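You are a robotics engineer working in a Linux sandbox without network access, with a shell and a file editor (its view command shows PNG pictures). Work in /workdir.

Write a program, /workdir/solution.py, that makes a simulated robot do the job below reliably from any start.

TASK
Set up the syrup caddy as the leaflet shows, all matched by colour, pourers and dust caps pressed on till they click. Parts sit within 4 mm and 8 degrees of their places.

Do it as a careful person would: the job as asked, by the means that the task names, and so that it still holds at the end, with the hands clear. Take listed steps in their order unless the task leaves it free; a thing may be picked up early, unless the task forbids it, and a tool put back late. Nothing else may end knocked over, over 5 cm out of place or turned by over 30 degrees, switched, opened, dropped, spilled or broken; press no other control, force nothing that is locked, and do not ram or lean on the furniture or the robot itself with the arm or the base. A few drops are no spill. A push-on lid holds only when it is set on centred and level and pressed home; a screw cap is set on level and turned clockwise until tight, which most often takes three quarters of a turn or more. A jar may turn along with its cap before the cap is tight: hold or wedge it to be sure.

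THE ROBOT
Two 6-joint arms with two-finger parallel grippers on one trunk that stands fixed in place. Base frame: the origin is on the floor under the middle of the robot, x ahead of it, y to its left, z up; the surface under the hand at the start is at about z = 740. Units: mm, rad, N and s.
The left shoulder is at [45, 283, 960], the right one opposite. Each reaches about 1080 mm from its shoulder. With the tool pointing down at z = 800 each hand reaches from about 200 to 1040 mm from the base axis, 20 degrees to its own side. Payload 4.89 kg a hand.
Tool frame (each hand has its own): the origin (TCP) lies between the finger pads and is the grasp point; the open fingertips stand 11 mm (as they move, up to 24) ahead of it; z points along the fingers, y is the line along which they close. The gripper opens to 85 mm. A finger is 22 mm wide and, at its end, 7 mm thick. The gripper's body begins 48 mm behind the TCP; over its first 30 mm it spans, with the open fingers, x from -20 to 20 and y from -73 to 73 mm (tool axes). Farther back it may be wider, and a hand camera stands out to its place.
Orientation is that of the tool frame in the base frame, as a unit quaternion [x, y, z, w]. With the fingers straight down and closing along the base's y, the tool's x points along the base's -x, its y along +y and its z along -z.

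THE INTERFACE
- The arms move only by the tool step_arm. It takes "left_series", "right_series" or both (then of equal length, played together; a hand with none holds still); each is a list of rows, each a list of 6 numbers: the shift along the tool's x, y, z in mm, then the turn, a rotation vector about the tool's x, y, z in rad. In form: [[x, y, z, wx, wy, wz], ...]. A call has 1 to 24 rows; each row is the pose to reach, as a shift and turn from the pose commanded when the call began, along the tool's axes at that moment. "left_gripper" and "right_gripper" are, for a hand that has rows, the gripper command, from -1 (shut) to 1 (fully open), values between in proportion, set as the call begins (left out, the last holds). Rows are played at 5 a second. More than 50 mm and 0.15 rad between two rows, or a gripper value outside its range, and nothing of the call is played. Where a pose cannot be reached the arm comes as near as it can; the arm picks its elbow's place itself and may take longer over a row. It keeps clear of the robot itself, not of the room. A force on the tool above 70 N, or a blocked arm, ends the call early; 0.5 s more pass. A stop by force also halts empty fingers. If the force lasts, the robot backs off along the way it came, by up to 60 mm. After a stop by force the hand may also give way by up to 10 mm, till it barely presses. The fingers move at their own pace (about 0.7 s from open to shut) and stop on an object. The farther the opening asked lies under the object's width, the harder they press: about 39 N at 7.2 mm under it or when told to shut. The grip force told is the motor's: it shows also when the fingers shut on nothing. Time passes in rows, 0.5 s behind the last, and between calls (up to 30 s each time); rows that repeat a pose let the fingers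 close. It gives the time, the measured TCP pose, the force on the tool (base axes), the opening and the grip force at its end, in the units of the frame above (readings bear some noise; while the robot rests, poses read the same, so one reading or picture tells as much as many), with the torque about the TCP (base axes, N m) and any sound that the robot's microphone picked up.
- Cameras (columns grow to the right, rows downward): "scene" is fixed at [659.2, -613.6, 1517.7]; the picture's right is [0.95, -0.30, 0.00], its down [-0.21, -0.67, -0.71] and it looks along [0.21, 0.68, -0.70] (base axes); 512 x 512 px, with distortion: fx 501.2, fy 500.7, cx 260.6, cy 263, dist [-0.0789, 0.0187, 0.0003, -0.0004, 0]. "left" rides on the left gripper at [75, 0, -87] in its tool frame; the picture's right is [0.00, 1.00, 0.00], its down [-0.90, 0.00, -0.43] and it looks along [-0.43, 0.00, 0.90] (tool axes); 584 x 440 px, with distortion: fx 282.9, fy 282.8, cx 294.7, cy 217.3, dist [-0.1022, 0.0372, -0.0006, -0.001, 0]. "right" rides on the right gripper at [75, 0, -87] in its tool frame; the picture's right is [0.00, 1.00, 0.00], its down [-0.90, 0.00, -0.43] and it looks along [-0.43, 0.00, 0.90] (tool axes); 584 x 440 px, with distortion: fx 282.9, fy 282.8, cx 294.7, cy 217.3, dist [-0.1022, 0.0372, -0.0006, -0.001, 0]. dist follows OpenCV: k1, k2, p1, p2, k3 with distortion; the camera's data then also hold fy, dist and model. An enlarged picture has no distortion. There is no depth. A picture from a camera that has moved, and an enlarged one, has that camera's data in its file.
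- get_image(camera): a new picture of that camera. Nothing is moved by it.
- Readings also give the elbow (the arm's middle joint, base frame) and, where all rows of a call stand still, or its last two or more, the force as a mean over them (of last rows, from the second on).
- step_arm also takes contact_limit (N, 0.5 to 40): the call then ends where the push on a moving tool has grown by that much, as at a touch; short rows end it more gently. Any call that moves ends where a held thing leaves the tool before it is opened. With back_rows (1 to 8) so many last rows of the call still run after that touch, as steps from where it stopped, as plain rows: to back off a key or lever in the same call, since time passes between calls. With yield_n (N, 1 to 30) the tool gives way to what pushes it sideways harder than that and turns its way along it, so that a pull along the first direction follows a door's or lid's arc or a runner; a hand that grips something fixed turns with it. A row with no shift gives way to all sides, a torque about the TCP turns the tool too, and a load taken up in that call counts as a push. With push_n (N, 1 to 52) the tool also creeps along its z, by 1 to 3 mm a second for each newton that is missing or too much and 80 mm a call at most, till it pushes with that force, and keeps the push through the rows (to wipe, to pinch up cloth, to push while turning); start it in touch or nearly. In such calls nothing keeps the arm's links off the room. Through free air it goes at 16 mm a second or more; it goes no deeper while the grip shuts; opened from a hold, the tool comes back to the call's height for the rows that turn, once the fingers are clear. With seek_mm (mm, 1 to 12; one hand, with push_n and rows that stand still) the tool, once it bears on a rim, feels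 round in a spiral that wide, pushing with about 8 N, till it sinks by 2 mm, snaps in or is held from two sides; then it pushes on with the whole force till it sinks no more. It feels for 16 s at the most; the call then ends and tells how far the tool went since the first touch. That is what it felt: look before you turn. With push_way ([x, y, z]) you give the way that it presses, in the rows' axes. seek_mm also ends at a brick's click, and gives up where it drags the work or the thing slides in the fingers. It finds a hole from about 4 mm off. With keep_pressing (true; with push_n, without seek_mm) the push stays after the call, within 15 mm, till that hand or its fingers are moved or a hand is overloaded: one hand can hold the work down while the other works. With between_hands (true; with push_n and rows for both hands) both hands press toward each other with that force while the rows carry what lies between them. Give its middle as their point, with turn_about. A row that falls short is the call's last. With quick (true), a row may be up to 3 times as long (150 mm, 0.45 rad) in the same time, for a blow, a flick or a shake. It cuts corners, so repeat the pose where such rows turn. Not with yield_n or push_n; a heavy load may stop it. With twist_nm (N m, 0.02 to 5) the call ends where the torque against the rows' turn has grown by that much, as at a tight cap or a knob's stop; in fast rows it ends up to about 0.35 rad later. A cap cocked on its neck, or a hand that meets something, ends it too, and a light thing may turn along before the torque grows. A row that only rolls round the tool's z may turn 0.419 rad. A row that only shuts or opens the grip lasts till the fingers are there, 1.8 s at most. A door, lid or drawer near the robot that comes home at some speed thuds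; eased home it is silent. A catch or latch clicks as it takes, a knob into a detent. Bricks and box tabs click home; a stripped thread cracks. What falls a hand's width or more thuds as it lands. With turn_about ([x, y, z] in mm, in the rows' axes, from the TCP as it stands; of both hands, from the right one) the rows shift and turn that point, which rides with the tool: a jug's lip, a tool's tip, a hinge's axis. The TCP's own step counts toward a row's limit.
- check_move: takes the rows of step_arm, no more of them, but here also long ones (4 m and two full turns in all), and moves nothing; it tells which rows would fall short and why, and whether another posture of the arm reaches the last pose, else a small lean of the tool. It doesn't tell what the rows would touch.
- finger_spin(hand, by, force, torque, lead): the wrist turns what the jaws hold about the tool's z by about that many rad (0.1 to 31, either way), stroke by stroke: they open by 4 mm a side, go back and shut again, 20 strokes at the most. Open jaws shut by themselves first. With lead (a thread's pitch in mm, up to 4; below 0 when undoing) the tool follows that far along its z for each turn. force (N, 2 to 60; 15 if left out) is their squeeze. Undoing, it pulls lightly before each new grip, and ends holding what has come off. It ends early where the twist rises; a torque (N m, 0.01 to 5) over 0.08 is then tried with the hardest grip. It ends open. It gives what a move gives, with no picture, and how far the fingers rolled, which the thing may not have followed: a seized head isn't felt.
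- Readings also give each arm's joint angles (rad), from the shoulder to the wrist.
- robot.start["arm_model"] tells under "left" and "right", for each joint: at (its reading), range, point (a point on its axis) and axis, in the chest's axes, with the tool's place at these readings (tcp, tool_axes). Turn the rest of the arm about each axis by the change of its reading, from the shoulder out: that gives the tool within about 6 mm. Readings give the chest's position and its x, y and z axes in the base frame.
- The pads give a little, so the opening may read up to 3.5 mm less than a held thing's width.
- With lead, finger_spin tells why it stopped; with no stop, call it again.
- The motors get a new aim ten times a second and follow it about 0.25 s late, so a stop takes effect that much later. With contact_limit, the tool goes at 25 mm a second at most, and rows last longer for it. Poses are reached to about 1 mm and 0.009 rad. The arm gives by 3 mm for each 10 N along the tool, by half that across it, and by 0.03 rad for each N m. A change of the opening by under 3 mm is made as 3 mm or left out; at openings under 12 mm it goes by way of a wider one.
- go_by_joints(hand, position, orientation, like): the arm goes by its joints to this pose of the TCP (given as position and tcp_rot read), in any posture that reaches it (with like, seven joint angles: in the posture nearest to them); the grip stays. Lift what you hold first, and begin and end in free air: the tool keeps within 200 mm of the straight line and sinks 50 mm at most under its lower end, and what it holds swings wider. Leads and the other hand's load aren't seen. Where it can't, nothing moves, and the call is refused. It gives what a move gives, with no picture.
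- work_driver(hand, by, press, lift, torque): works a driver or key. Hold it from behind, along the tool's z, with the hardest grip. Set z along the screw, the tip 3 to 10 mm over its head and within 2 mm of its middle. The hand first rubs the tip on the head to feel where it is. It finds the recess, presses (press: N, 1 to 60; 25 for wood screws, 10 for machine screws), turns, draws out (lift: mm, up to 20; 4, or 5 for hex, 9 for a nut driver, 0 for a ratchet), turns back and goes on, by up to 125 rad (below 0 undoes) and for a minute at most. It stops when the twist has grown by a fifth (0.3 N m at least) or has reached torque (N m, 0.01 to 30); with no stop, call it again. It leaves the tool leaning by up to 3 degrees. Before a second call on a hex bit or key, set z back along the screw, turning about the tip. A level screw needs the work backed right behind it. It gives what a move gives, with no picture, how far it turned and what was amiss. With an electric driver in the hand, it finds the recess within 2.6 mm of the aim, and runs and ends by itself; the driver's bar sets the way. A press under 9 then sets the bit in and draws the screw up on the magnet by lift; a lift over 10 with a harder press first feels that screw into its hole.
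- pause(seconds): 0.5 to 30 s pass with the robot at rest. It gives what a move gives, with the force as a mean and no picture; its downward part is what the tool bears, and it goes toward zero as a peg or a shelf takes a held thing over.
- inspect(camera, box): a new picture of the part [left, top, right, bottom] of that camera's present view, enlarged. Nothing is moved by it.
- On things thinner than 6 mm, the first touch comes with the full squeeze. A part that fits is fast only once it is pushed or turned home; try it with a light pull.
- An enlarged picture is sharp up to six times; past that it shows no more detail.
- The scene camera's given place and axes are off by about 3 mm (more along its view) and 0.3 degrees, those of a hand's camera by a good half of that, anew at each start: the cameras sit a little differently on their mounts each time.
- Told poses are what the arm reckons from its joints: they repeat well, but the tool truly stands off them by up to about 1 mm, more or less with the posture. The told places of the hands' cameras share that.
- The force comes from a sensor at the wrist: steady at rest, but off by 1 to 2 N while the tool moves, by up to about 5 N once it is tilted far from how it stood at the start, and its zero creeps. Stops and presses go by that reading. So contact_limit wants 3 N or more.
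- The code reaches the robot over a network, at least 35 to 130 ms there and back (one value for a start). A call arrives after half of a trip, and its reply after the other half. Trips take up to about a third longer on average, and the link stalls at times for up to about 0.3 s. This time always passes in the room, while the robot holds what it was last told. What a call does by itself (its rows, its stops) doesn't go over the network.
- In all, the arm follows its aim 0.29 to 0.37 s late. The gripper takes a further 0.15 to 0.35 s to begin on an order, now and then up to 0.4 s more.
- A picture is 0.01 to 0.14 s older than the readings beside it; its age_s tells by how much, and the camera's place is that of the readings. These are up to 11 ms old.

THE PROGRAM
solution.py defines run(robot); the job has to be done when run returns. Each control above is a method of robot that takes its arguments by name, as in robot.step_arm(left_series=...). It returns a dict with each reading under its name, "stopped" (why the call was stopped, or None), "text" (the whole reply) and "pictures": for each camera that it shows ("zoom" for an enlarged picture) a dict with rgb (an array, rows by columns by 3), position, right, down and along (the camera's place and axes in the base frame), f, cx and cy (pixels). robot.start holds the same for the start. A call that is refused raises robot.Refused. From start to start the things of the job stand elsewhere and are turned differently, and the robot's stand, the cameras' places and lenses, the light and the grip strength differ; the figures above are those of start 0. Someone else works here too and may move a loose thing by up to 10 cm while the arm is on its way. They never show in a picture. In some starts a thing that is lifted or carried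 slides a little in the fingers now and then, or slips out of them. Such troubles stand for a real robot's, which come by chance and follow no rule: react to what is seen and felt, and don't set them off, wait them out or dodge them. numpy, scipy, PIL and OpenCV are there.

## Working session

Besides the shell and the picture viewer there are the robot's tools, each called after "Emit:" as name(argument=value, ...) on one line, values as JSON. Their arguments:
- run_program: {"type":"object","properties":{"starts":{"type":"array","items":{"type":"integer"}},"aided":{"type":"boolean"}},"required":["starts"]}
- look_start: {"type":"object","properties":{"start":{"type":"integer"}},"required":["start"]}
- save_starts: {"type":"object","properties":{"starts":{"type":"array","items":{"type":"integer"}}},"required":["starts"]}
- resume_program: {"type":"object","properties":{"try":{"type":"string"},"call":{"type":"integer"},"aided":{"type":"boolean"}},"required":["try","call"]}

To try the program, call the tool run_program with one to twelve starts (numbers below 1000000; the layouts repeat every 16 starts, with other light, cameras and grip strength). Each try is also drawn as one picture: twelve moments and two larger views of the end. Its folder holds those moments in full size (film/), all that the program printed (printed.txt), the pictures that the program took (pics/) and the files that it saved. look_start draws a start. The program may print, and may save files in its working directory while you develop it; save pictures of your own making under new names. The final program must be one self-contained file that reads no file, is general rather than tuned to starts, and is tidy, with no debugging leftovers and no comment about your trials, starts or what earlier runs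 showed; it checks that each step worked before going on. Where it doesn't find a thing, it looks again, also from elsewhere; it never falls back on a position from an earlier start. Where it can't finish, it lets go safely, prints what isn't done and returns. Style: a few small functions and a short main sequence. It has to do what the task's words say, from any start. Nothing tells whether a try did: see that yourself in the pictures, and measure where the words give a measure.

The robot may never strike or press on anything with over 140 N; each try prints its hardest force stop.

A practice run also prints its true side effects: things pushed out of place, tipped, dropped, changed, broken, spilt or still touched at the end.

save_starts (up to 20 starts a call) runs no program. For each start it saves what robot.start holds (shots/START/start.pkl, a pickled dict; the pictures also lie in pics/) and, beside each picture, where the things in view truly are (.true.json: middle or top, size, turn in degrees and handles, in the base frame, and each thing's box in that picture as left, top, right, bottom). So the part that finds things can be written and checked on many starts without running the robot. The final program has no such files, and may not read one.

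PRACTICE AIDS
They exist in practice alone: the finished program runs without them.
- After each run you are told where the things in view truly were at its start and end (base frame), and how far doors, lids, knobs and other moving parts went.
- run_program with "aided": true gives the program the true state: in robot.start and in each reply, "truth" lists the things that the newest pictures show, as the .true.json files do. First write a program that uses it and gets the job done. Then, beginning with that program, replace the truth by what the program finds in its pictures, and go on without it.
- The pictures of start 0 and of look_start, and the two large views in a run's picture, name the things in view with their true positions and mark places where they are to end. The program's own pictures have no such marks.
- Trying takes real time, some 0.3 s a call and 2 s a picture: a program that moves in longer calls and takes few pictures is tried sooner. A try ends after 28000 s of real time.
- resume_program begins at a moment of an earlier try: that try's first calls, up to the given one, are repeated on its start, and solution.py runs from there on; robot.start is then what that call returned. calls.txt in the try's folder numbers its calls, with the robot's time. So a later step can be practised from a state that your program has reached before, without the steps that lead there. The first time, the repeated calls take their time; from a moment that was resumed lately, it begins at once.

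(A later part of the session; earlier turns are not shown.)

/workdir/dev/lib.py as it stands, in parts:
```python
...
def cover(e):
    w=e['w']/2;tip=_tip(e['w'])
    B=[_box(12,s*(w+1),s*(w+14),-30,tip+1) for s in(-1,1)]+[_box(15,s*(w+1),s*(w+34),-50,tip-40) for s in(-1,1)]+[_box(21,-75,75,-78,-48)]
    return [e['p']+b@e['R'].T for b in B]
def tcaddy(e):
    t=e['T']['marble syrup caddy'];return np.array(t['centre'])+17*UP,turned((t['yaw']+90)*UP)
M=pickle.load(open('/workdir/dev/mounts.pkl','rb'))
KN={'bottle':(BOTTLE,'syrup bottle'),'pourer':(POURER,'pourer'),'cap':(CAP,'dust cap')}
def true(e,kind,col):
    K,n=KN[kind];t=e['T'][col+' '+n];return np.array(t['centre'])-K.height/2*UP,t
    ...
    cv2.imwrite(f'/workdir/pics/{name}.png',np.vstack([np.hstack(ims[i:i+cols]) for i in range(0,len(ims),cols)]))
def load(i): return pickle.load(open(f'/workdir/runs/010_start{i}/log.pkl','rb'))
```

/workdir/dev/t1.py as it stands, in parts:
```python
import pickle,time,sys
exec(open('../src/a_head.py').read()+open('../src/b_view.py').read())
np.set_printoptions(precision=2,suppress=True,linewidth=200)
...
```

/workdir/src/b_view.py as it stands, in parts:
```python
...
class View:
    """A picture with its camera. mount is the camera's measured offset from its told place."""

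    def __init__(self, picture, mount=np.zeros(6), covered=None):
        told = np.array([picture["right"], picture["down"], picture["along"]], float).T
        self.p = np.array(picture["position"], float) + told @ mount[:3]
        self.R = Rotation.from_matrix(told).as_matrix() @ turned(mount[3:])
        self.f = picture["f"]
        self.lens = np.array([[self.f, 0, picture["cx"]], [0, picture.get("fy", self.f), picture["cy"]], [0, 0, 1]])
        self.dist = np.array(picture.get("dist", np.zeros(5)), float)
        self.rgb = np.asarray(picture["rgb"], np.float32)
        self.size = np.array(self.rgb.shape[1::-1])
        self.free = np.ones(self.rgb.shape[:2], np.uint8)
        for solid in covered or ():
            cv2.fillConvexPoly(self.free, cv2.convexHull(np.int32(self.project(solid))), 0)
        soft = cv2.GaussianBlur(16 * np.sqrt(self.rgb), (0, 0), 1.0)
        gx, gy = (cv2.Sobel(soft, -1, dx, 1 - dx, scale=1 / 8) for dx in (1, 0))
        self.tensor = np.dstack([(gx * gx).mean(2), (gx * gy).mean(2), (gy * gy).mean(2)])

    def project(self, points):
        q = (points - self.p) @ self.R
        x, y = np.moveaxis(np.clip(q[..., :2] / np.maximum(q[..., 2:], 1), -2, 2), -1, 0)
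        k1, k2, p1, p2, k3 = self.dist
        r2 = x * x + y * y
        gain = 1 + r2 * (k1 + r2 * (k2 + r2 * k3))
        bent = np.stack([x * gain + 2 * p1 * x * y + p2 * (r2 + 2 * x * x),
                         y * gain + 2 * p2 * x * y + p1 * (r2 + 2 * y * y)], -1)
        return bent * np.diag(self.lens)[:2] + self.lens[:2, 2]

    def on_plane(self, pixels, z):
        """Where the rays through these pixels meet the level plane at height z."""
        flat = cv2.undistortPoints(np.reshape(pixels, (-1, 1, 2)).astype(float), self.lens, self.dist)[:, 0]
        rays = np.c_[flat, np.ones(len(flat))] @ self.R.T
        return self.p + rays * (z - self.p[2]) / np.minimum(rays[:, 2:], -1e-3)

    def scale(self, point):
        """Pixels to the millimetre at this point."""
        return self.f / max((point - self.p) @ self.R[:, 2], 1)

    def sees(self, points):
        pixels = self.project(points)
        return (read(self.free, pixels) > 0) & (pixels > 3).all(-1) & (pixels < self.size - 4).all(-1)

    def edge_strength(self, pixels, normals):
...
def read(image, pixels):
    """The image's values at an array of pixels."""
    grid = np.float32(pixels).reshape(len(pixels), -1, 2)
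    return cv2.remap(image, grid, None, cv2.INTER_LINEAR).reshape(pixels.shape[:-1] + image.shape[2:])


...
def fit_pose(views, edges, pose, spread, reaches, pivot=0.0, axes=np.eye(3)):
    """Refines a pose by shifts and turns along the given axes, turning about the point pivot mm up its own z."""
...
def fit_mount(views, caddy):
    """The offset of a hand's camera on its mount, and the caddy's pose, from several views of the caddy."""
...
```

View /workdir/pics/a.png

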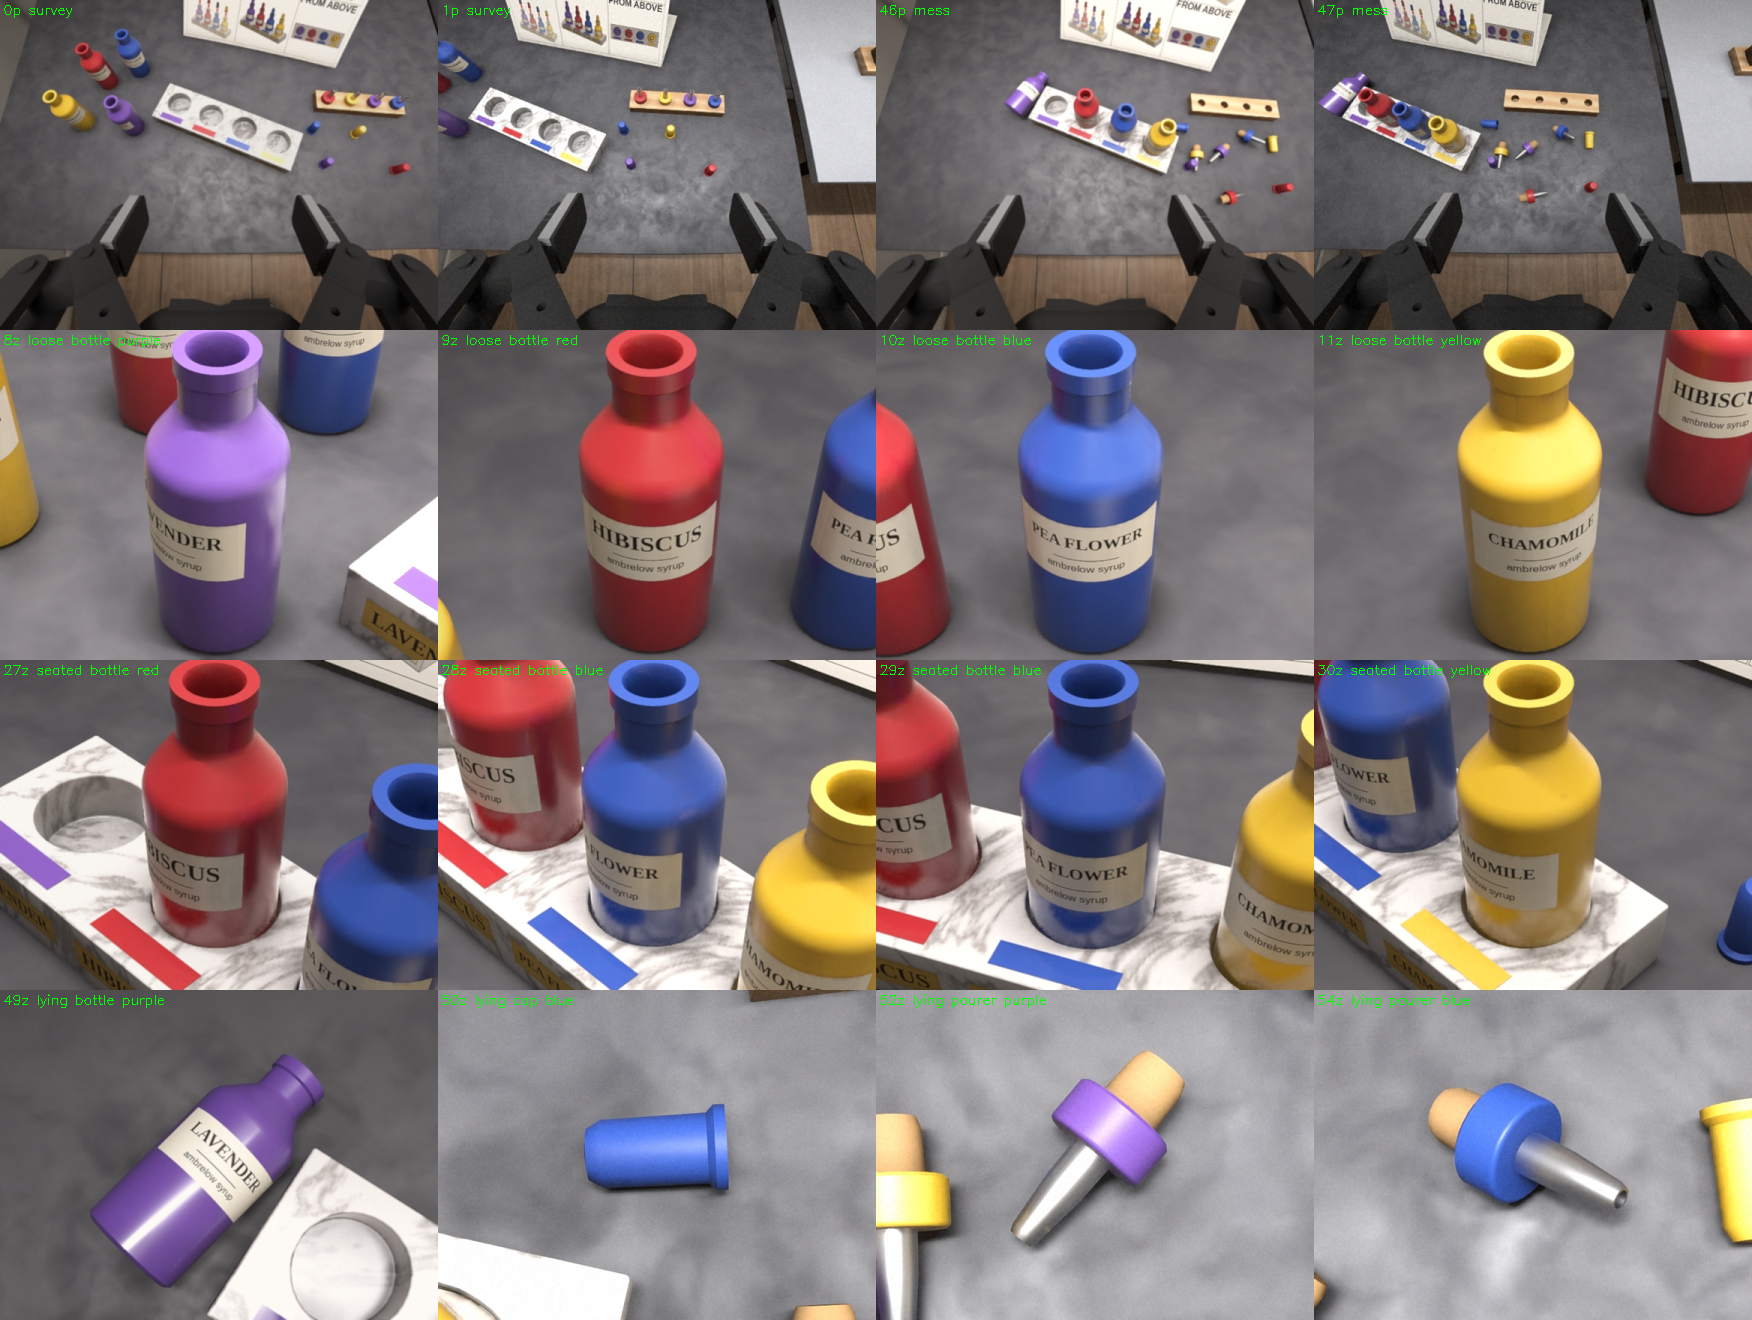

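```bash
cd /workdir/src; cat > a_head.py <<'EOF'
"""Sets up the syrup caddy: bottles into their wells, then pourers, then dust caps.

Units are mm, N and degrees. A pose is a pair (p, R): a place and a matrix of axes in the base frame.
Every part is round: its p is the middle of its foot, and its z axis runs from foot to top.
A hand's posture is (x, y, z, heading, tilt): its fingers close level and lean toward the heading by the tilt.
"""
from dataclasses import dataclass
from functools import cached_property
from itertools import permutations, product

import cv2
import numpy as np
from scipy.optimize import least_squares, minimize
from scipy.spatial.transform import Rotation

UP = np.array([0.0, 0.0, 1.0])
TABLE, TABLE_FRONT = 740.0, 580.0
TABLE_GRID = np.stack(np.meshgrid(np.arange(580, 1300, 2.5), np.arange(-520, 760, 2.5), indexing="ij"), -1)
HUES = {"purple": (248, 300), "red": (335, 375), "blue": (206, 244), "yellow": (39, 66)}

# The caddy's own frame lies in its top; x points from the colour tags to the wells.
CADDY_HALF, CADDY_HEIGHT = (46.0, 165.0), 34.0
WELL_ROW, WELL_X, WELL_RADIUS, WELL_DEPTH = (120.0, 40.0, -40.0, -120.0), 6.0, 27.5, 24.0
TAG_X, TAG_HALF = -34.0, (6.5, 26.0)
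RACK_FLOOR, RACK_TOP = TABLE + 6, TABLE + 22
LABEL_HEIGHT, LABEL_TOP, LABEL_HALF_ANGLE = 65.0, 69.0, 63.0


@dataclass(eq=False)
class Kind:
    name: str
    profile: list    # (radius, height) from foot to top
    coloured: slice  # the stretch of the profile that has the syrup's colour
    rims: list       # its sharp circles
    leans: tuple     # the angles from upright at which it can rest; the second is lying flat
    width: float     # across the place where it is gripped upright
    grip: float      # the height of the pads' lowest corner then
    waist: float     # the height at which it is gripped when it has fallen over
    seat: float      # the height of its foot over the foot of what it goes on
    entry: float     # how far it slides in till it sits

    @property
    def height(self):
        return self.profile[-1][1]

    @cached_property
    def rings(self):
        return np.array([circle(r, h * UP, 16)[:, :3] for r, h in self.profile])


BOTTLE = Kind("bottle",
              [(24.5, 0), (26, 2), (26, 80), (25.2, 85), (23, 89), (13, 100), (13, 111.9), (14.2, 112), (14.2, 118)],
              slice(None), [(14.2, 118), (10.15, 118)], (0, 91), 28, 102, 52, 0, WELL_DEPTH)
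POURER = Kind("pourer",
              [(7, 0), (8.3, 3.5), (8.8, 15.9), (15, 16), (15, 29), (14, 30), (6.1, 30.1), (5.4, 45), (3.45, 60)],
              slice(3, 6), [(3.45, 60), (2.55, 60)], (0, 93, 65), 30, 18, 23, 102, 16)
CAP = Kind("dust cap",
           [(11.4, 0), (11.4, 2.5), (9.5, 4.5), (9.2, 33.2), (7.05, 37), (0.1, 38)],
           slice(None), [(7.05, 37)], (0, 93, 180), 19, 8, 20, 30, 30)
KINDS = (BOTTLE, POURER, CAP)


@dataclass(eq=False)
class Part:
    kind: Kind
    colour: str
    pose: tuple = None
    done: bool = False

    def __str__(self):
        return f"the {self.colour} {self.kind.name}"


class Setback(Exception):
    """A step did not work."""


# ---------------------------------------------------------------- geometry

def unit(v):
    return v / np.maximum(np.linalg.norm(v, axis=-1, keepdims=True), 1e-9)


def turned(vector):
    """The rotation about this vector by its length."""
    return Rotation.from_rotvec(vector, degrees=True).as_matrix()


def heading_of(v):
    return np.degrees(np.arctan2(v[1], v[0]))


def lean_of(pose):
    return np.degrees(np.arccos(np.clip(pose[1][2, 2], -1, 1)))


def level(heading):
    a = np.radians(heading)
    return np.stack([np.cos(a), np.sin(a), 0 * a], -1)


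def wrap(angle):
    return (angle + 180) % 360 - 180


def placed(pose, points):
    """Points of a thing's own frame in the base frame."""
    return pose[0] + points @ pose[1].T


def box(*spans):
    return np.array(list(product(*spans)), float)


def circle(radius, centre, count):
    """Points and tangents of a level circle."""
    spoke = level(np.linspace(0, 360, count, endpoint=False))
    return np.hstack([centre + radius * spoke, np.cross(UP, spoke)])


def rectangle(centre, half):
    """Points and tangents of a level rectangle, away from its corners."""
    rows = [(side * half[0], y, 0, 0, 1, 0) for side in (-1, 1) for y in np.arange(3 - half[1], half[1] - 2, 4)]
    rows += [(x, side * half[1], 0, 1, 0, 0) for side in (-1, 1) for x in np.arange(3 - half[0], half[0] - 2, 3)]
    return np.array(rows) + np.r_[centre, 0, 0, 0]


def resting(kind, spot, heading=0.0, lean=0.0, ground=TABLE):
    """The pose of a part that rests on the ground with its waist over the spot, leaning toward the heading."""
    R = turned(heading * UP) @ turned([0, lean, 0])
    lowest = min(h * R[2, 2] - r * abs(R[2, 0]) for r, h in kind.profile)
    return np.r_[spot[:2] - kind.waist * R[:2, 2], ground - lowest], R


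def pieces(rings):
    """A round thing as convex pieces."""
    return np.concatenate([rings[:-1], rings[1:]], 1)


def inside(kind, points, margin=0.0):
    """Which points, given in the part's own frame, lie within it."""
    r, h = np.array(kind.profile).T
    return np.hypot(points[..., 0], points[..., 1]) < np.interp(points[..., 2], h, r + margin, left=-1, right=-1)


def part_edges(kind, eye):
    """Points and tangents of the outline and rims that an eye sees, all in the part's own frame."""
    rows = []
    for (r0, h0), (r1, h1) in zip(kind.profile, kind.profile[1:]):
        limb = (r0 + (r1 - r0) / (h1 - h0) * (eye[2] - h0)) / max(np.hypot(*eye[:2]), 1e-6)
        for side in (-1, 1) if abs(limb) < 1 else ():
            spoke = level(heading_of(eye) + side * np.degrees(np.arccos(limb)))
            rows += [np.r_[np.interp(h, (h0, h1), (r0, r1)) * spoke + h * UP, unit((r1 - r0) * spoke + (h1 - h0) * UP)]
                     for h in np.arange(h0 + 1, h1, 1.5)]
    rows = [np.reshape(rows, (-1, 6))]
    for r, h in kind.profile:
        ring = circle(r, h * UP, int(16 + 2.5 * r))
        behind = unit(eye - ring[:, :3])[:, None] * np.array([-1.5, -3, -6])[:, None]
        if (r, h) not in kind.rims and r > 1:
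            rows.append(ring[~inside(kind, ring[:, None, :3] + behind).any(1)])
    rows = np.vstack(rows + [circle(r, h * UP, int(16 + 2.5 * r)) for r, h in kind.rims])
    before = unit(eye - rows[:, :3])[:, None] * np.geomspace(1.5, 130, 24)[:, None]
    return rows[~inside(kind, rows[:, None, :3] + before, -0.05).any(1)]


def caddy_edges(_eye):
    rows = [rectangle((0, 0, 0), CADDY_HALF)]
    rows += [circle(WELL_RADIUS, np.array([WELL_X, y, 0]), 40) for y in WELL_ROW]
    rows += [rectangle((TAG_X, y, 0.5), TAG_HALF) for y in WELL_ROW]
    return np.vstack(rows)


EOF
python - <<'EOF'
s=open('b_view.py').read()
old=s[s.index("    def __init__(self, picture"):s.index("    def project(self")]
new='''    def __init__(self, picture, mount):
        told = np.array([picture["right"], picture["down"], picture["along"]], float).T
        self.p = np.array(picture["position"], float) + told @ mount[:3]
        self.R = Rotation.from_matrix(told).as_matrix() @ turned(mount[3:])
        self.lens = np.array([[picture["f"], 0, picture["cx"]],
                              [0, picture.get("fy", picture["f"]), picture["cy"]], [0, 0, 1]])
        self.dist = np.array(picture.get("dist", np.zeros(5)), float)
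        self.rgb = np.asarray(picture["rgb"], np.float32)
        self.free = np.pad(np.ones(np.subtract(self.rgb.shape[:2], 6), np.float32), 3)

    def without(self, solids):
        """The same view with what these convex solids hide left out."""
        view = copy(self)
        view.free = self.free.copy()
        for solid in solids:
            cv2.fillConvexPoly(view.free, cv2.convexHull(np.int32(self.project(solid).round())), 0)
        return view

'''
s=s.replace(old,new)
s=s.replace("return self.f / max(","return self.lens[0, 0] / max(")
s=s.replace('''        pixels = self.project(points)
        return (read(self.free, pixels) > 0) & (pixels > 3).all(-1) & (pixels < self.size - 4).all(-1)
''','''        return read(self.free, self.project(points)) > 0.9

    @cached_property
    def tensor(self):
        soft = cv2.GaussianBlur(16 * np.sqrt(self.rgb), (0, 0), 1.0)
        gx, gy = (cv2.Sobel(soft, -1, dx, 1 - dx, scale=1 / 8) for dx in (1, 0))
        return np.dstack([(gx * gx).mean(2), (gx * gy).mean(2), (gy * gy).mean(2)])

    @cached_property
    def balanced(self):
        """The picture in multiples of the table's grey."""
        points = np.insert(TABLE_GRID[:170:4, 60:-60:4], 2, TABLE, -1)
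        grey = read(self.rgb, self.project(points))[self.sees(points)]
        return cv2.GaussianBlur(self.rgb, (0, 0), 0.6) / np.maximum(np.median(grey, 0), 1)

    @cached_property
    def colours(self):
        hue, saturation, value = cv2.split(cv2.cvtColor(self.balanced, cv2.COLOR_RGB2HSV))
        vivid = (saturation > 0.33) & (value > 0.45)
        return {name: np.float32(vivid & ((hue - low) % 360 < high - low)) for name, (low, high) in HUES.items()}
''')
open('b_view.py','w').write(s)
s=open('a_head.py').read()
s=s.replace("from dataclasses import","from copy import copy\nfrom dataclasses import");open('a_head.py','w').write(s)
EOF
cat > c_find.py <<'EOF'
# ---------------------------------------------------------------- finding things

def paleness(views, z):
    """For each view, a map of the level plane at height z: 1 where it looks white, -1 where dark, 0 where unseen."""
    points = np.insert(TABLE_GRID, 2, z, -1)
    return np.array([np.clip((read(view.balanced.mean(2), view.project(points)) - 1.4) / 0.3, -1, 1) * view.sees(points)
                     for view in views])


def find_caddy(views):
    """The caddy's pose, and the share of its edges that the pictures bear out."""
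    pale = paleness(views, TABLE + CADDY_HEIGHT).sum(0)
    offsets = TABLE_GRID[:161, :161] - TABLE_GRID[80, 80]
    guesses = []
    for heading in range(-90, 90, 3):
        beyond = (np.abs(offsets @ turned(heading * UP)[:2, :2]) - CADDY_HALF).max(-1)
        match = cv2.filter2D(pale, -1, np.select([beyond < 0, beyond < 25], [1.0, -1.3]), borderType=cv2.BORDER_CONSTANT)
        guesses.append((match.max(), heading, np.r_[TABLE_GRID.reshape(-1, 2)[match.argmax()], TABLE + CADDY_HEIGHT]))
    _, heading, middle = max(guesses, key=lambda guess: guess[0])
    fits = [fit_pose(views, caddy_edges, (middle, turned((heading + turn) * UP)), (20, 20, 0, 0, 0, 5), (15, 6, 4, 2, 1))
            for turn in (-2, 0, 2, 178, 180, 182)]
    return max(fits, key=lambda fit: fit[1])


def read_tags(views, caddy):
    """The colours of the wells in their order."""
    tags = [placed(caddy, box(TAG_X + np.arange(-3, 4), y + np.arange(-20, 21, 2), [0])) for y in WELL_ROW]
    votes = [{colour: sum((read(view.colours[colour], view.project(tag)) * view.sees(tag)).mean() for view in views)
              for colour in HUES} for tag in tags]
    order = max(permutations(HUES), key=lambda order: sum(vote[c] for vote, c in zip(votes, order)))
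    if sum(vote[c] > 0.3 for vote, c in zip(votes, order)) < len(order) - 1:
        raise Setback("the colour tags can't be read")
    return order


def find_leaflet(views, caddy):
    """Spots of the table that the leaflet or another large white thing covers."""
    body = placed(caddy, box(*[(-half - 6, half + 6) for half in CADDY_HALF], (-CADDY_HEIGHT, 0)))
    pale = paleness([view.without([body]) for view in views], TABLE)
    white = np.uint8((pale.max(0) > 0.9) & (pale.min(0) > -0.5))
    white = cv2.morphologyEx(white, cv2.MORPH_CLOSE, np.ones((7, 7)))
    white = cv2.morphologyEx(white, cv2.MORPH_OPEN, cv2.getStructuringElement(cv2.MORPH_ELLIPSE, (27, 27)))
    return TABLE_GRID[::6, ::6][white[::6, ::6] > 0]


def overlap(view, part, pose):
    """How well the part's shape at this pose matches its colour in the view, and how much of it is in sight."""
    pixels = view.project(placed(pose, part.kind.rings[part.kind.coloured]))
    low, high = np.int32(pixels.min((0, 1))) - 4, np.int32(pixels.max((0, 1))) + 6
    shape = np.zeros((high - low)[::-1], np.uint8)
    for piece in pieces(np.int32(16 * (pixels - low))):
        cv2.fillConvexPoly(shape, cv2.convexHull(piece), 1, shift=4)
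    window = np.ix_(*[np.arange(low[i], high[i]).clip(0, view.free.shape[1 - i] - 1) for i in (1, 0)])
    colour = view.colours[part.colour][window]
    free = view.free[window] * (1 + colour - sum(mask[window] for mask in view.colours.values()))
    either = np.maximum(shape, colour * cv2.dilate(shape, np.ones((9, 9))))
    return (shape * colour * free).sum() / max((either * free).sum(), 1), (shape * free).sum() / max(shape.sum(), 1)


def likeness(views, part, pose, unseen=0.0):
    """The overlap over all views; it goes toward the value unseen where the part would be hidden."""
    match, sight = np.array([overlap(view, part, pose) for view in views]).T
    return (match @ sight + 0.25 * unseen) / (sight.sum() + 0.25)


def guess_poses(views, part, taken):
    """The likeliest poses of a part, with their likeness, from the patches of its colour."""
    def pose(x, lean):
        return resting(part.kind, x, 4 * x[2], lean, RACK_FLOOR if part.kind is POURER and not lean else TABLE)

    def misfit(x, lean):
        return -likeness(views, part, pose(x, lean))

    starts = []
    for view, lean in product(views, part.kind.leans[:2]):
        _, _, sizes, middles = cv2.connectedComponentsWithStats(np.uint8(view.colours[part.colour] * view.free))
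        height = placed(pose(np.zeros(3), lean), part.kind.waist * UP)[2]
        for spot in view.on_plane(middles, height)[1:][sizes[1:, cv2.CC_STAT_AREA] > 15, :2]:
            on_table = (spot > TABLE_GRID[0, 0]).all() and (spot < TABLE_GRID[-1, -1]).all()
            if on_table and np.linalg.norm(taken - spot, axis=1).min(initial=99) > 12:
                turns = [np.r_[spot, heading / 4] for heading in range(0, 360 if lean else 1, 30)]
                starts.append(min(((misfit(x, lean), lean, x) for x in turns), key=lambda start: start[0]))
    guesses = []
    for _, lean, x in sorted(starts, key=lambda start: start[0])[:6]:
        simplex = x + np.vstack([np.zeros(3), 5 * np.eye(3)])
        best = minimize(misfit, x, (lean,), "Nelder-Mead", options={"initial_simplex": simplex, "maxfev": 50})
        guesses.append((-best.fun, pose(best.x, lean)))
    return sorted(guesses, key=lambda guess: -guess[0])


def read_label(views, pose):
    """The heading of a bottle's label, and by how much it may be off."""
    around = np.arange(0.0, 360.0)
    spokes = level(around)
    evidence = np.zeros(len(around))
    for view in views:
        bands = pose[0] + 26 * spokes[:, None] + np.array([LABEL_HEIGHT, LABEL_TOP + 5])[:, None] * UP
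        rgb = read(cv2.GaussianBlur(view.rgb, (0, 0), 1.5), view.project(bands))
        on_label, above = (1 - rgb.min(-1) / np.maximum(rgb.max(-1), 1)).T
        facing = spokes @ level(heading_of(view.p - pose[0])) > 0.5
        evidence += np.clip((0.65 * above - on_label) / 0.1, -1, 1) * (facing & view.sees(bands).all(1) & (above > 0.3))
    merit = np.clip(LABEL_HALF_ANGLE - np.abs(wrap(around[:, None] - around)), -1, 1) @ evidence
    likely = merit > merit.max() - 3
    heading = heading_of(spokes[likely].sum(0))
    return heading, np.abs(wrap(around[likely] - heading)).max()


EOF
cd ../dev; python - <<'EOF'
s=open('lib.py').read()
s=s.replace("def load(i): return pickle.load(open(f'/workdir/runs/010_start{i}/log.pkl','rb'))","""def load(i): return pickle.load(open(f'/workdir/runs/{"010" if i<8 else "011"}_start{i}/log.pkl','rb'))
def mk(e,i,key='pic'): return View(e[key],M.get((i,e['side']),np.zeros(6))).without(cover(e))""")
open('lib.py','w').write(s)
EOF
cat > t5.py <<'EOF'
from lib import *
ims=[]
for i in (1,2,3,5,6,7,8,9,10,11,12,13):
    L=load(i)
    for side in('left','right'):
        if (i,side) in M: continue
        E=[e for e in L if e['side']==side and e['tag'][0] in('cal','survey')]
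        M[i,side],_,sh=fit_mount([mk(e,i) for e in E],tcaddy(E[0]))
    for tag in('survey','mid','mess'):
        E=[e for e in L if e['tag'][0]==tag]
        if not E: continue
        V=[mk(e,i) for e in E];t=time.time()
        c,sh=find_caddy(V);c0=tcaddy(E[0]);lf=find_leaflet(V,c)
        print(i,tag,'caddy',c[0]-c0[0],'%.1f %.2f'%(wrap(heading_of(c[1][:,0])-heading_of(c0[1][:,0])),sh),read_tags(V,c),len(lf),'%.1fs'%(time.time()-t))
        if tag=='survey':
            im=np.uint8(V[0].rgb[:,:,::-1]).copy()
            for k,m in V[0].colours.items(): im[m>0]={'purple':(255,0,200),'red':(0,0,255),'blue':(255,128,0),'yellow':(0,255,255)}[k]
            for u,v in V[0].project(np.insert(lf,2,740,1)): cv2.circle(im,(int(u),int(v)),1,(0,160,0),-1)
            ims.append(im[:300])
pickle.dump(M,open('mounts.pkl','wb'))
cv2.imwrite('../pics/a.png',np.vstack([np.hstack(ims[k:k+3]) for k in range(0,12,3)]))
EOF
python t5.py
```

```text
1 survey caddy [-0.4  -0.06 -0.  ] 0.6 0.97 ('purple', 'red', 'blue', 'yellow') 159 1.0s
2 survey caddy [ 0.66 -0.32 -0.  ] 0.4 0.97 ('purple', 'red', 'blue', 'yellow') 34 1.0s
3 survey caddy [ 0.03  0.28 -0.  ] -0.4 0.99 ('purple', 'red', 'blue', 'yellow') 49 1.0s
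5 survey caddy [ 0.63 -0.39  0.  ] -0.5 0.99 ('purple', 'red', 'blue', 'yellow') 51 1.0s
6 survey caddy [ 1.3  -1.21 -0.  ] 0.2 0.97 ('purple', 'red', 'blue', 'yellow') 27 1.0s
7 survey caddy [ 0.23 -0.15 -0.  ] 0.1 0.95 ('purple', 'red', 'blue', 'yellow') 281 1.0s
8 survey caddy [0.12 0.3  0.  ] -0.2 0.99 ('purple', 'red', 'blue', 'yellow') 149 1.0s
8 mid caddy [0.18 0.38 0.  ] -0.2 0.79 ('purple', 'red', 'blue', 'yellow') 170 1.0s
8 mess caddy [ 0.18 -0.01  0.  ] -0.2 0.78 ('purple', 'red', 'blue', 'yellow') 151 1.1s
9 survey caddy [ 0.61 -1.82 -0.  ] -0.1 0.96 ('purple', 'red', 'blue', 'yellow') 150 1.1s
9 mid caddy [ 0.71 -1.49 -0.  ] 0.1 0.75 ('purple', 'red', 'blue', 'yellow') 161 1.1s
9 mess caddy [ 0.47 -1.5  -0.  ] 0.0 0.74 ('purple', 'red', 'blue', 'yellow') 159 1.0s
10 survey caddy [0.15 1.76 0.  ] -0.0 0.97 ('purple', 'red', 'blue', 'yellow') 195 1.1s
10 mid caddy [0.05 1.61 0.  ] -0.0 0.79 ('purple', 'red', 'blue', 'yellow') 226 1.1s
10 mess caddy [0.08 1.59 0.  ] -0.0 0.79 ('purple', 'red', 'blue', 'yellow') 233 1.1s
11 survey caddy [0.26 1.26 0.  ] 0.1 0.98 ('purple', 'red', 'blue', 'yellow') 177 1.0s
11 mid caddy [0.44 1.47 0.  ] 0.1 0.77 ('purple', 'red', 'blue', 'yellow') 210 1.0s
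11 mess caddy [0.57 1.47 0.  ] 0.2 0.77 ('purple', 'red', 'blue', 'yellow') 211 1.0s
12 survey caddy [ 0.21 -0.26  0.  ] 0.4 0.98 ('purple', 'red', 'blue', 'yellow') 187 1.0s
12 mid caddy [ 0.27 -0.39  0.  ] 0.4 0.79 ('purple', 'red', 'blue', 'yellow') 195 1.0s
12 mess caddy [ 0.37 -0.26  0.  ] 0.4 0.79 ('purple', 'red', 'blue', 'yellow') 193 1.0s
13 survey caddy [-0.64  1.03  0.  ] -0.5 0.94 ('purple', 'red', 'blue', 'yellow') 344 1.0s
```

View /workdir/pics/a.png

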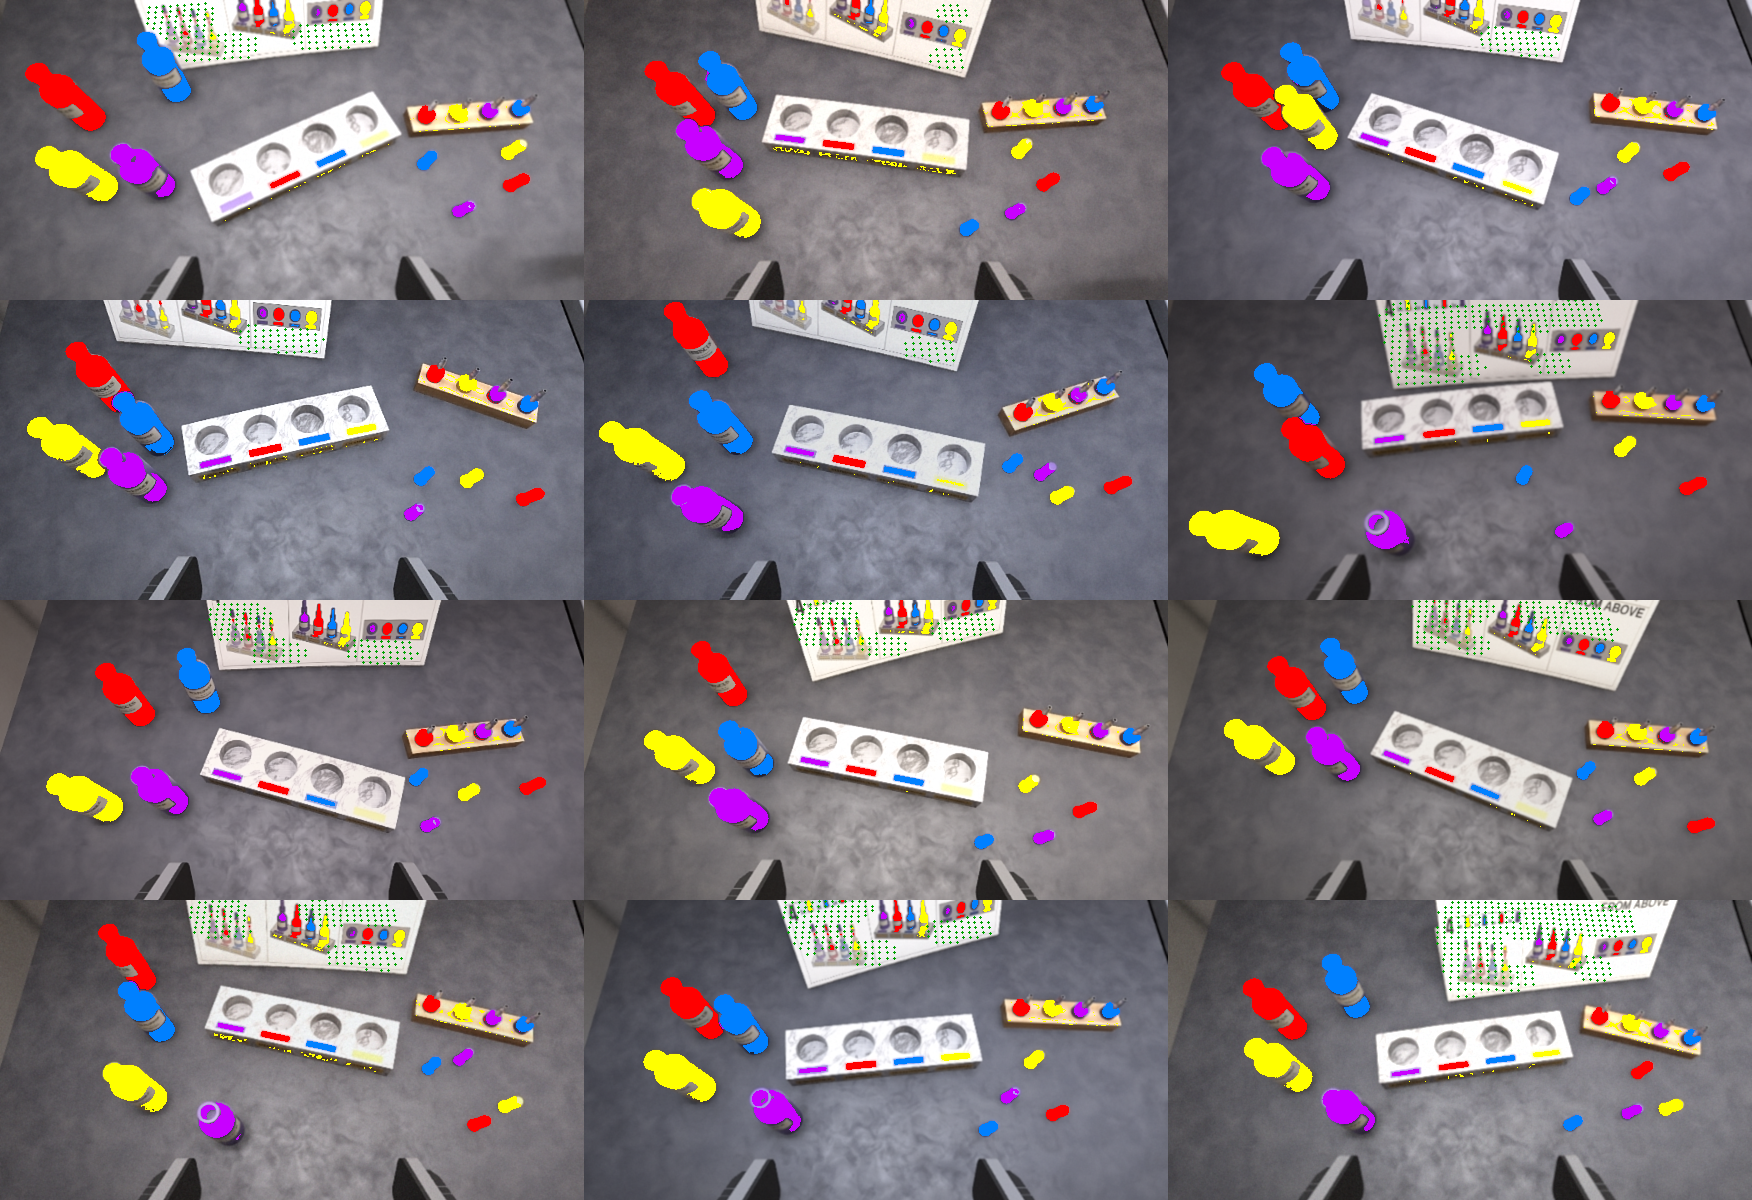

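```bash
cd /workdir/src; python - <<'EOF'
s=open('c_find.py').read()
old=s[s.index("def paleness"):s.index("    offsets = TABLE_GRID")]
new='''def paleness(view, z):
    """A map of the level plane at height z: 1 where it looks white, -1 where it looks dark, 0 where it is unseen."""
    points = np.insert(TABLE_GRID, 2, z, -1)
    return np.clip((read(view.balanced.min(2), view.project(points)) - 1.35) / 0.3, -1, 1) * view.sees(points)


def find_caddy(views):
    """The caddy's pose, and the share of its edges that the pictures bear out."""
    pale = sum(paleness(view, TABLE + CADDY_HEIGHT) for view in views)
'''
s=s.replace(old,new)
old=s[s.index("def find_leaflet"):s.index("def overlap")]
new='''def find_leaflet(views, caddy):
    """Spots of the table that the leaflet or another large white thing covers in all views."""
    votes = np.zeros(TABLE_GRID.shape[:2])
    for view in views:
        pale = paleness(view.without([placed(caddy, 1.05 * CADDY_BODY)]), TABLE)
        white = cv2.morphologyEx(np.uint8(pale > 0.7), cv2.MORPH_OPEN, np.ones((4, 4)))
        for outline in cv2.findContours(white.copy(), cv2.RETR_EXTERNAL, cv2.CHAIN_APPROX_SIMPLE)[0]:
            cv2.fillConvexPoly(white, cv2.convexHull(outline), 2 * (cv2.contourArea(outline) > 600))
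        votes += np.where(white == 2, 1, -9 * (pale < -0.5))
    return TABLE_GRID[::6, ::6][votes[::6, ::6] > 0]


'''
s=s.replace(old,new)
open('c_find.py','w').write(s)
s=open('a_head.py').read()
s=s.replace("WELL_ROW, WELL_X","CADDY_BODY = np.array(list(product((-46.0, 46.0), (-165.0, 165.0), (-CADDY_HEIGHT, 0.0))))\nWELL_ROW, WELL_X",1);open('a_head.py','w').write(s)
EOF
cd ../dev; cat > t6.py <<'EOF'
from lib import *
ims=[]
for i in (1,2,3,5,6,7,8,9,10,11,12,13):
    L=load(i)
    for tag in('survey','mess'):
        E=[e for e in L if e['tag'][0]==tag]
        if not E: continue
        V=[mk(e,i) for e in E];c,sh=find_caddy(V);lf=find_leaflet(V,c);t=time.time()
        T=E[1]['T'];out=[]
        tags=[placed(c,box((TAG_X-8,TAG_X+8),(-150,150),[0]))]
        V=[v.without(tags) for v in V]
        for kn,(K,n) in KN.items():
            s=''
            for col in HUES:
                b,tt=true(E[1],kn,col)
                if kn=='bottle' and b[2]>748 and tt['tilt']==0:
                    V=[v.without(pieces(placed((b,np.eye(3)),K.rings))) for v in V];continue
                g=guess_poses(V,Part(K,col),lf)
                err=[np.linalg.norm(placed(p,K.height/2*UP)[:2]-tt['centre'][:2]) for _,p in g]
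                wrong=[x[0] for x,e in zip(g,err) if e>20]
                s+=' | %s %.2f e%.0f l%.0f/%d w%.2f'%(col[0],g[0][0],err[0],lean_of(g[0][1]),tt['tilt'],max(wrong,default=0))+(' !!!' if err[0]>16 or (lean_of(g[0][1])>30)!=(tt['tilt']>30) else '')
                if kn=='bottle': V=[v.without(pieces(placed(g[0][1],K.rings))) for v in V]
            print(i,tag[:4],kn[:3],s)
        if tag=='survey':
            im=np.uint8(V[0].rgb[:,:,::-1]).copy()
            for u,v in V[0].project(np.insert(lf,2,740,1)): cv2.circle(im,(int(u),int(v)),1,(0,160,0),-1)
            ims.append(im[:170])
print(time.time()-t)
cv2.imwrite('../pics/a.png',np.vstack([np.hstack(ims[k:k+3]) for k in range(0,12,3)]))
EOF
python t6.py
```

```text
1 surv bot  | p 0.53 e1 l0/0 w0.47 | r 0.69 e2 l0/0 w0.61 | b 0.64 e1 l0/0 w0.52 | y 0.68 e1 l0/0 w0.60
1 surv pou  | p 0.63 e181 l93/0 w0.63 !!! | r 0.71 e180 l93/0 w0.71 !!! | b 0.70 e206 l93/0 w0.70 !!! | y 0.67 e109 l93/0 w0.67 !!!
1 surv cap  | p 0.65 e2 l0/0 w0.46 | r 0.82 e1 l0/0 w0.53 | b 0.80 e1 l0/0 w0.47 | y 0.78 e1 l0/0 w0.56
2 surv bot  | p 0.61 e2 l0/0 w0.57 | r 0.68 e2 l0/0 w0.62 | b 0.64 e3 l0/0 w0.56 | y 0.72 e1 l0/0 w0.65
2 surv pou  | p 0.63 e211 l93/0 w0.63 !!! | r 0.68 e137 l93/0 w0.68 !!! | b 0.69 e324 l93/0 w0.69 !!! | y 0.67 e75 l93/0 w0.67 !!!
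2 surv cap  | p 0.60 e2 l0/0 w0.44 | r 0.82 e1 l0/0 w0.52 | b 0.79 e1 l0/0 w0.46 | y 0.77 e1 l0/0 w0.53
3 surv bot  | p 0.61 e2 l0/0 w0.61 | r 0.60 e2 l0/0 w0.54 | b 0.62 e2 l0/0 w0.55 | y 0.65 e1 l0/0 w0.57
3 surv pou  | p 0.63 e194 l93/0 w0.63 !!! | r 0.70 e153 l93/0 w0.70 !!! | b 0.68 e287 l93/0 w0.68 !!! | y 0.71 e87 l93/0 w0.71 !!!
3 surv cap  | p 0.63 e2 l0/0 w0.44 | r 0.83 e0 l0/0 w0.53 | b 0.78 e1 l0/0 w0.47 | y 0.85 e0 l0/0 w0.55
5 surv bot  | p 0.58 e0 l0/0 w0.54 | r 0.61 e3 l0/0 w0.55 | b 0.60 e2 l0/0 w0.59 | y 0.65 e1 l0/0 w0.59
5 surv pou  | p 0.57 e276 l93/0 w0.57 !!! | r 0.71 e261 l93/0 w0.71 !!! | b 0.68 e253 l93/0 w0.68 !!! | y 0.69 e177 l93/0 w0.69 !!!
5 surv cap  | p 0.59 e2 l0/0 w0.46 | r 0.82 e0 l0/0 w0.52 | b 0.80 e1 l0/0 w0.48 | y 0.84 e1 l0/0 w0.50
6 surv bot  | p 0.60 e3 l0/0 w0.59 | r 0.64 e4 l0/0 w0.57 | b 0.66 e2 l0/0 w0.58 | y 0.73 e3 l0/0 w0.62
6 surv pou  | p 0.63 e169 l93/0 w0.63 !!! | r 0.71 e2 l0/0 w0.71 | b 0.69 e245 l93/0 w0.69 !!! | y 0.70 e159 l93/0 w0.70 !!!
6 surv cap  | p 0.59 e2 l0/0 w0.45 | r 0.81 e1 l0/0 w0.51 | b 0.79 e1 l0/0 w0.48 | y 0.82 e0 l0/0 w0.52
7 surv bot  | p 0.60 e1 l0/0 w0.51 | r 0.72 e2 l0/0 w0.66 | b 0.60 e2 l0/0 w0.51 | y 0.72 e1 l0/0 w0.65
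7 surv pou  | p 0.52 e315 l93/0 w0.52 !!! | r 0.72 e192 l93/0 w0.72 !!! | b 0.68 e367 l93/0 w0.68 !!! | y 0.71 e90 l93/0 w0.71 !!!
7 surv cap  | p 0.54 e2 l0/0 w0.44 | r 0.84 e2 l0/0 w0.52 | b 0.79 e2 l0/0 w0.49 | y 0.83 e2 l0/0 w0.53
8 surv bot  | p 0.65 e2 l0/0 w0.60 | r 0.67 e1 l0/0 w0.54 | b 0.62 e2 l0/0 w0.41 | y 0.69 e1 l0/0 w0.61
8 surv pou  | p 0.59 e210 l93/0 w0.59 !!! | r 0.69 e0 l0/0 w0.69 | b 0.67 e201 l93/0 w0.67 !!! | y 0.69 e102 l93/0 w0.69 !!!
8 surv cap  | p 0.58 e1 l0/0 w0.43 | r 0.80 e1 l0/0 w0.51 | b 0.79 e1 l0/0 w0.46 | y 0.83 e1 l0/0 w0.53
8 mess bot  | p 0.68 e3 l91/91 w0.36
8 mess pou  | p 0.59 e80 l93/93 w0.59 !!! | r 0.70 e230 l93/93 w0.70 !!! | b 0.66 e12 l93/93 w0.64 | y 0.70 e2 l93/93 w0.56
8 mess cap  | p 0.59 e0 l0/0 w0.42 | r 0.81 e1 l0/0 w0.48 | b 0.72 e1 l0/0 w0.51 | y 0.53 e187 l93/180 w0.53 !!!
9 surv bot  | p 0.64 e2 l0/0 w0.57 | r 0.67 e2 l0/0 w0.52 | b 0.59 e1 l0/0 w0.42 | y 0.68 e1 l0/0 w0.60
9 surv pou  | p 0.64 e229 l93/0 w0.64 !!! | r 0.69 e3 l0/0 w0.67 | b 0.70 e345 l93/0 w0.70 !!! | y 0.61 e139 l93/0 w0.61 !!!
9 surv cap  | p 0.64 e1 l0/0 w0.44 | r 0.80 e2 l0/0 w0.54 | b 0.78 e1 l0/0 w0.48 | y 0.63 e2 l0/0 w0.48
9 mess bot  | p 0.64 e1 l0/0 w0.58
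9 mess pou  | p 0.63 e92 l93/93 w0.63 !!! | r 0.67 e2 l93/93 w0.67 | b 0.69 e2 l93/93 w0.65 | y 0.49 e19 l93/93 w0.46 !!!
9 mess cap  | p 0.62 e2 l0/0 w0.36 | r 0.75 e2 l0/0 w0.55 | b 0.76 e3 l93/93 w0.53 | y 0.54 e6 l93/93 w0.41
10 surv bot  | p 0.63 e3 l0/0 w0.59 | r 0.64 e2 l0/0 w0.51 | b 0.61 e1 l0/0 w0.50 | y 0.65 e2 l0/0 w0.56
10 surv pou  | p 0.63 e204 l93/0 w0.63 !!! | r 0.69 e223 l93/0 w0.69 !!! | b 0.68 e217 l93/0 w0.68 !!! | y 0.70 e75 l93/0 w0.70 !!!
10 surv cap  | p 0.62 e2 l0/0 w0.41 | r 0.77 e3 l0/0 w0.52 | b 0.76 e1 l0/0 w0.44 | y 0.82 e2 l0/0 w0.50
10 mess bot  | p 0.35 e6 l91/90 w0.30
10 mess pou  | p 0.58 e76 l93/93 w0.58 !!! | r 0.68 e123 l93/93 w0.68 !!! | b 0.66 e172 l93/65 w0.66 !!! | y 0.67 e3 l93/93 w0.63
10 mess cap  | p 0.57 e1 l0/0 w0.44 | r 0.77 e2 l0/0 w0.45 | b 0.76 e2 l93/93 w0.59 | y 0.78 e1 l93/93 w0.57
11 surv bot  | p 0.51 e4 l0/0 w0.45 | r 0.69 e3 l0/0 w0.60 | b 0.61 e3 l0/0 w0.56 | y 0.68 e2 l0/0 w0.64
11 surv pou  | p 0.67 e96 l93/0 w0.67 !!! | r 0.69 e2 l0/0 w0.65 | b 0.70 e204 l93/0 w0.70 !!! | y 0.69 e192 l93/0 w0.69 !!!
11 surv cap  | p 0.67 e2 l0/0 w0.43 | r 0.81 e1 l0/0 w0.51 | b 0.79 e1 l0/0 w0.44 | y 0.75 e2 l0/0 w0.52
11 mess bot  | p 0.62 e2 l91/91 w0.38
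11 mess pou  | p 0.66 e249 l93/93 w0.66 !!! | r 0.70 e10 l93/0 w0.66 !!! | b 0.67 e145 l93/93 w0.67 !!! | y 0.70 e15 l93/93 w0.66
11 mess cap  | p 0.66 e2 l0/0 w0.34 | r 0.77 e2 l0/0 w0.62 | b 0.75 e2 l0/0 w0.49 | y 0.70 e3 l0/0 w0.57
12 surv bot  | p 0.59 e3 l0/0 w0.52 | r 0.62 e1 l0/0 w0.54 | b 0.61 e1 l0/0 w0.55 | y 0.70 e0 l0/0 w0.65
12 surv pou  | p 0.52 e224 l93/0 w0.52 !!! | r 0.68 e2 l0/0 w0.65 | b 0.69 e334 l93/0 w0.69 !!! | y 0.70 e107 l93/0 w0.70 !!!
12 surv cap  | p 0.50 e2 l0/0 w0.39 | r 0.79 e1 l0/0 w0.52 | b 0.77 e0 l0/0 w0.45 | y 0.84 e1 l0/0 w0.51
12 mess bot  | p 0.58 e2 l91/91 w0.08
12 mess pou  | p 0.54 e81 l93/93 w0.54 !!! | r 0.72 e1 l93/93 w0.68 | b 0.68 e1 l93/93 w0.62 | y 0.70 e2 l93/93 w0.69
12 mess cap  | p 0.51 e1 l0/0 w0.29 | r 0.77 e1 l0/0 w0.51 | b 0.69 e2 l93/93 w0.52 | y 0.84 e1 l0/0 w0.55
13 surv bot  | p 0.57 e2 l0/0 w0.49 | r 0.64 e1 l0/0 w0.54 | b 0.60 e1 l0/0 w0.50 | y 0.65 e1 l0/0 w0.60
13 surv pou  | p 0.65 e171 l93/0 w0.65 !!! | r 0.70 e1 l0/0 w0.68 | b 0.70 e282 l93/0 w0.70 !!! | y 0.68 e158 l93/0 w0.68 !!!
13 surv cap  | p 0.64 e3 l0/0 w0.43 | r 0.77 e1 l0/0 w0.50 | b 0.76 e2 l0/0 w0.42 | y 0.81 e2 l0/0 w0.52
1.8575220108032227
```

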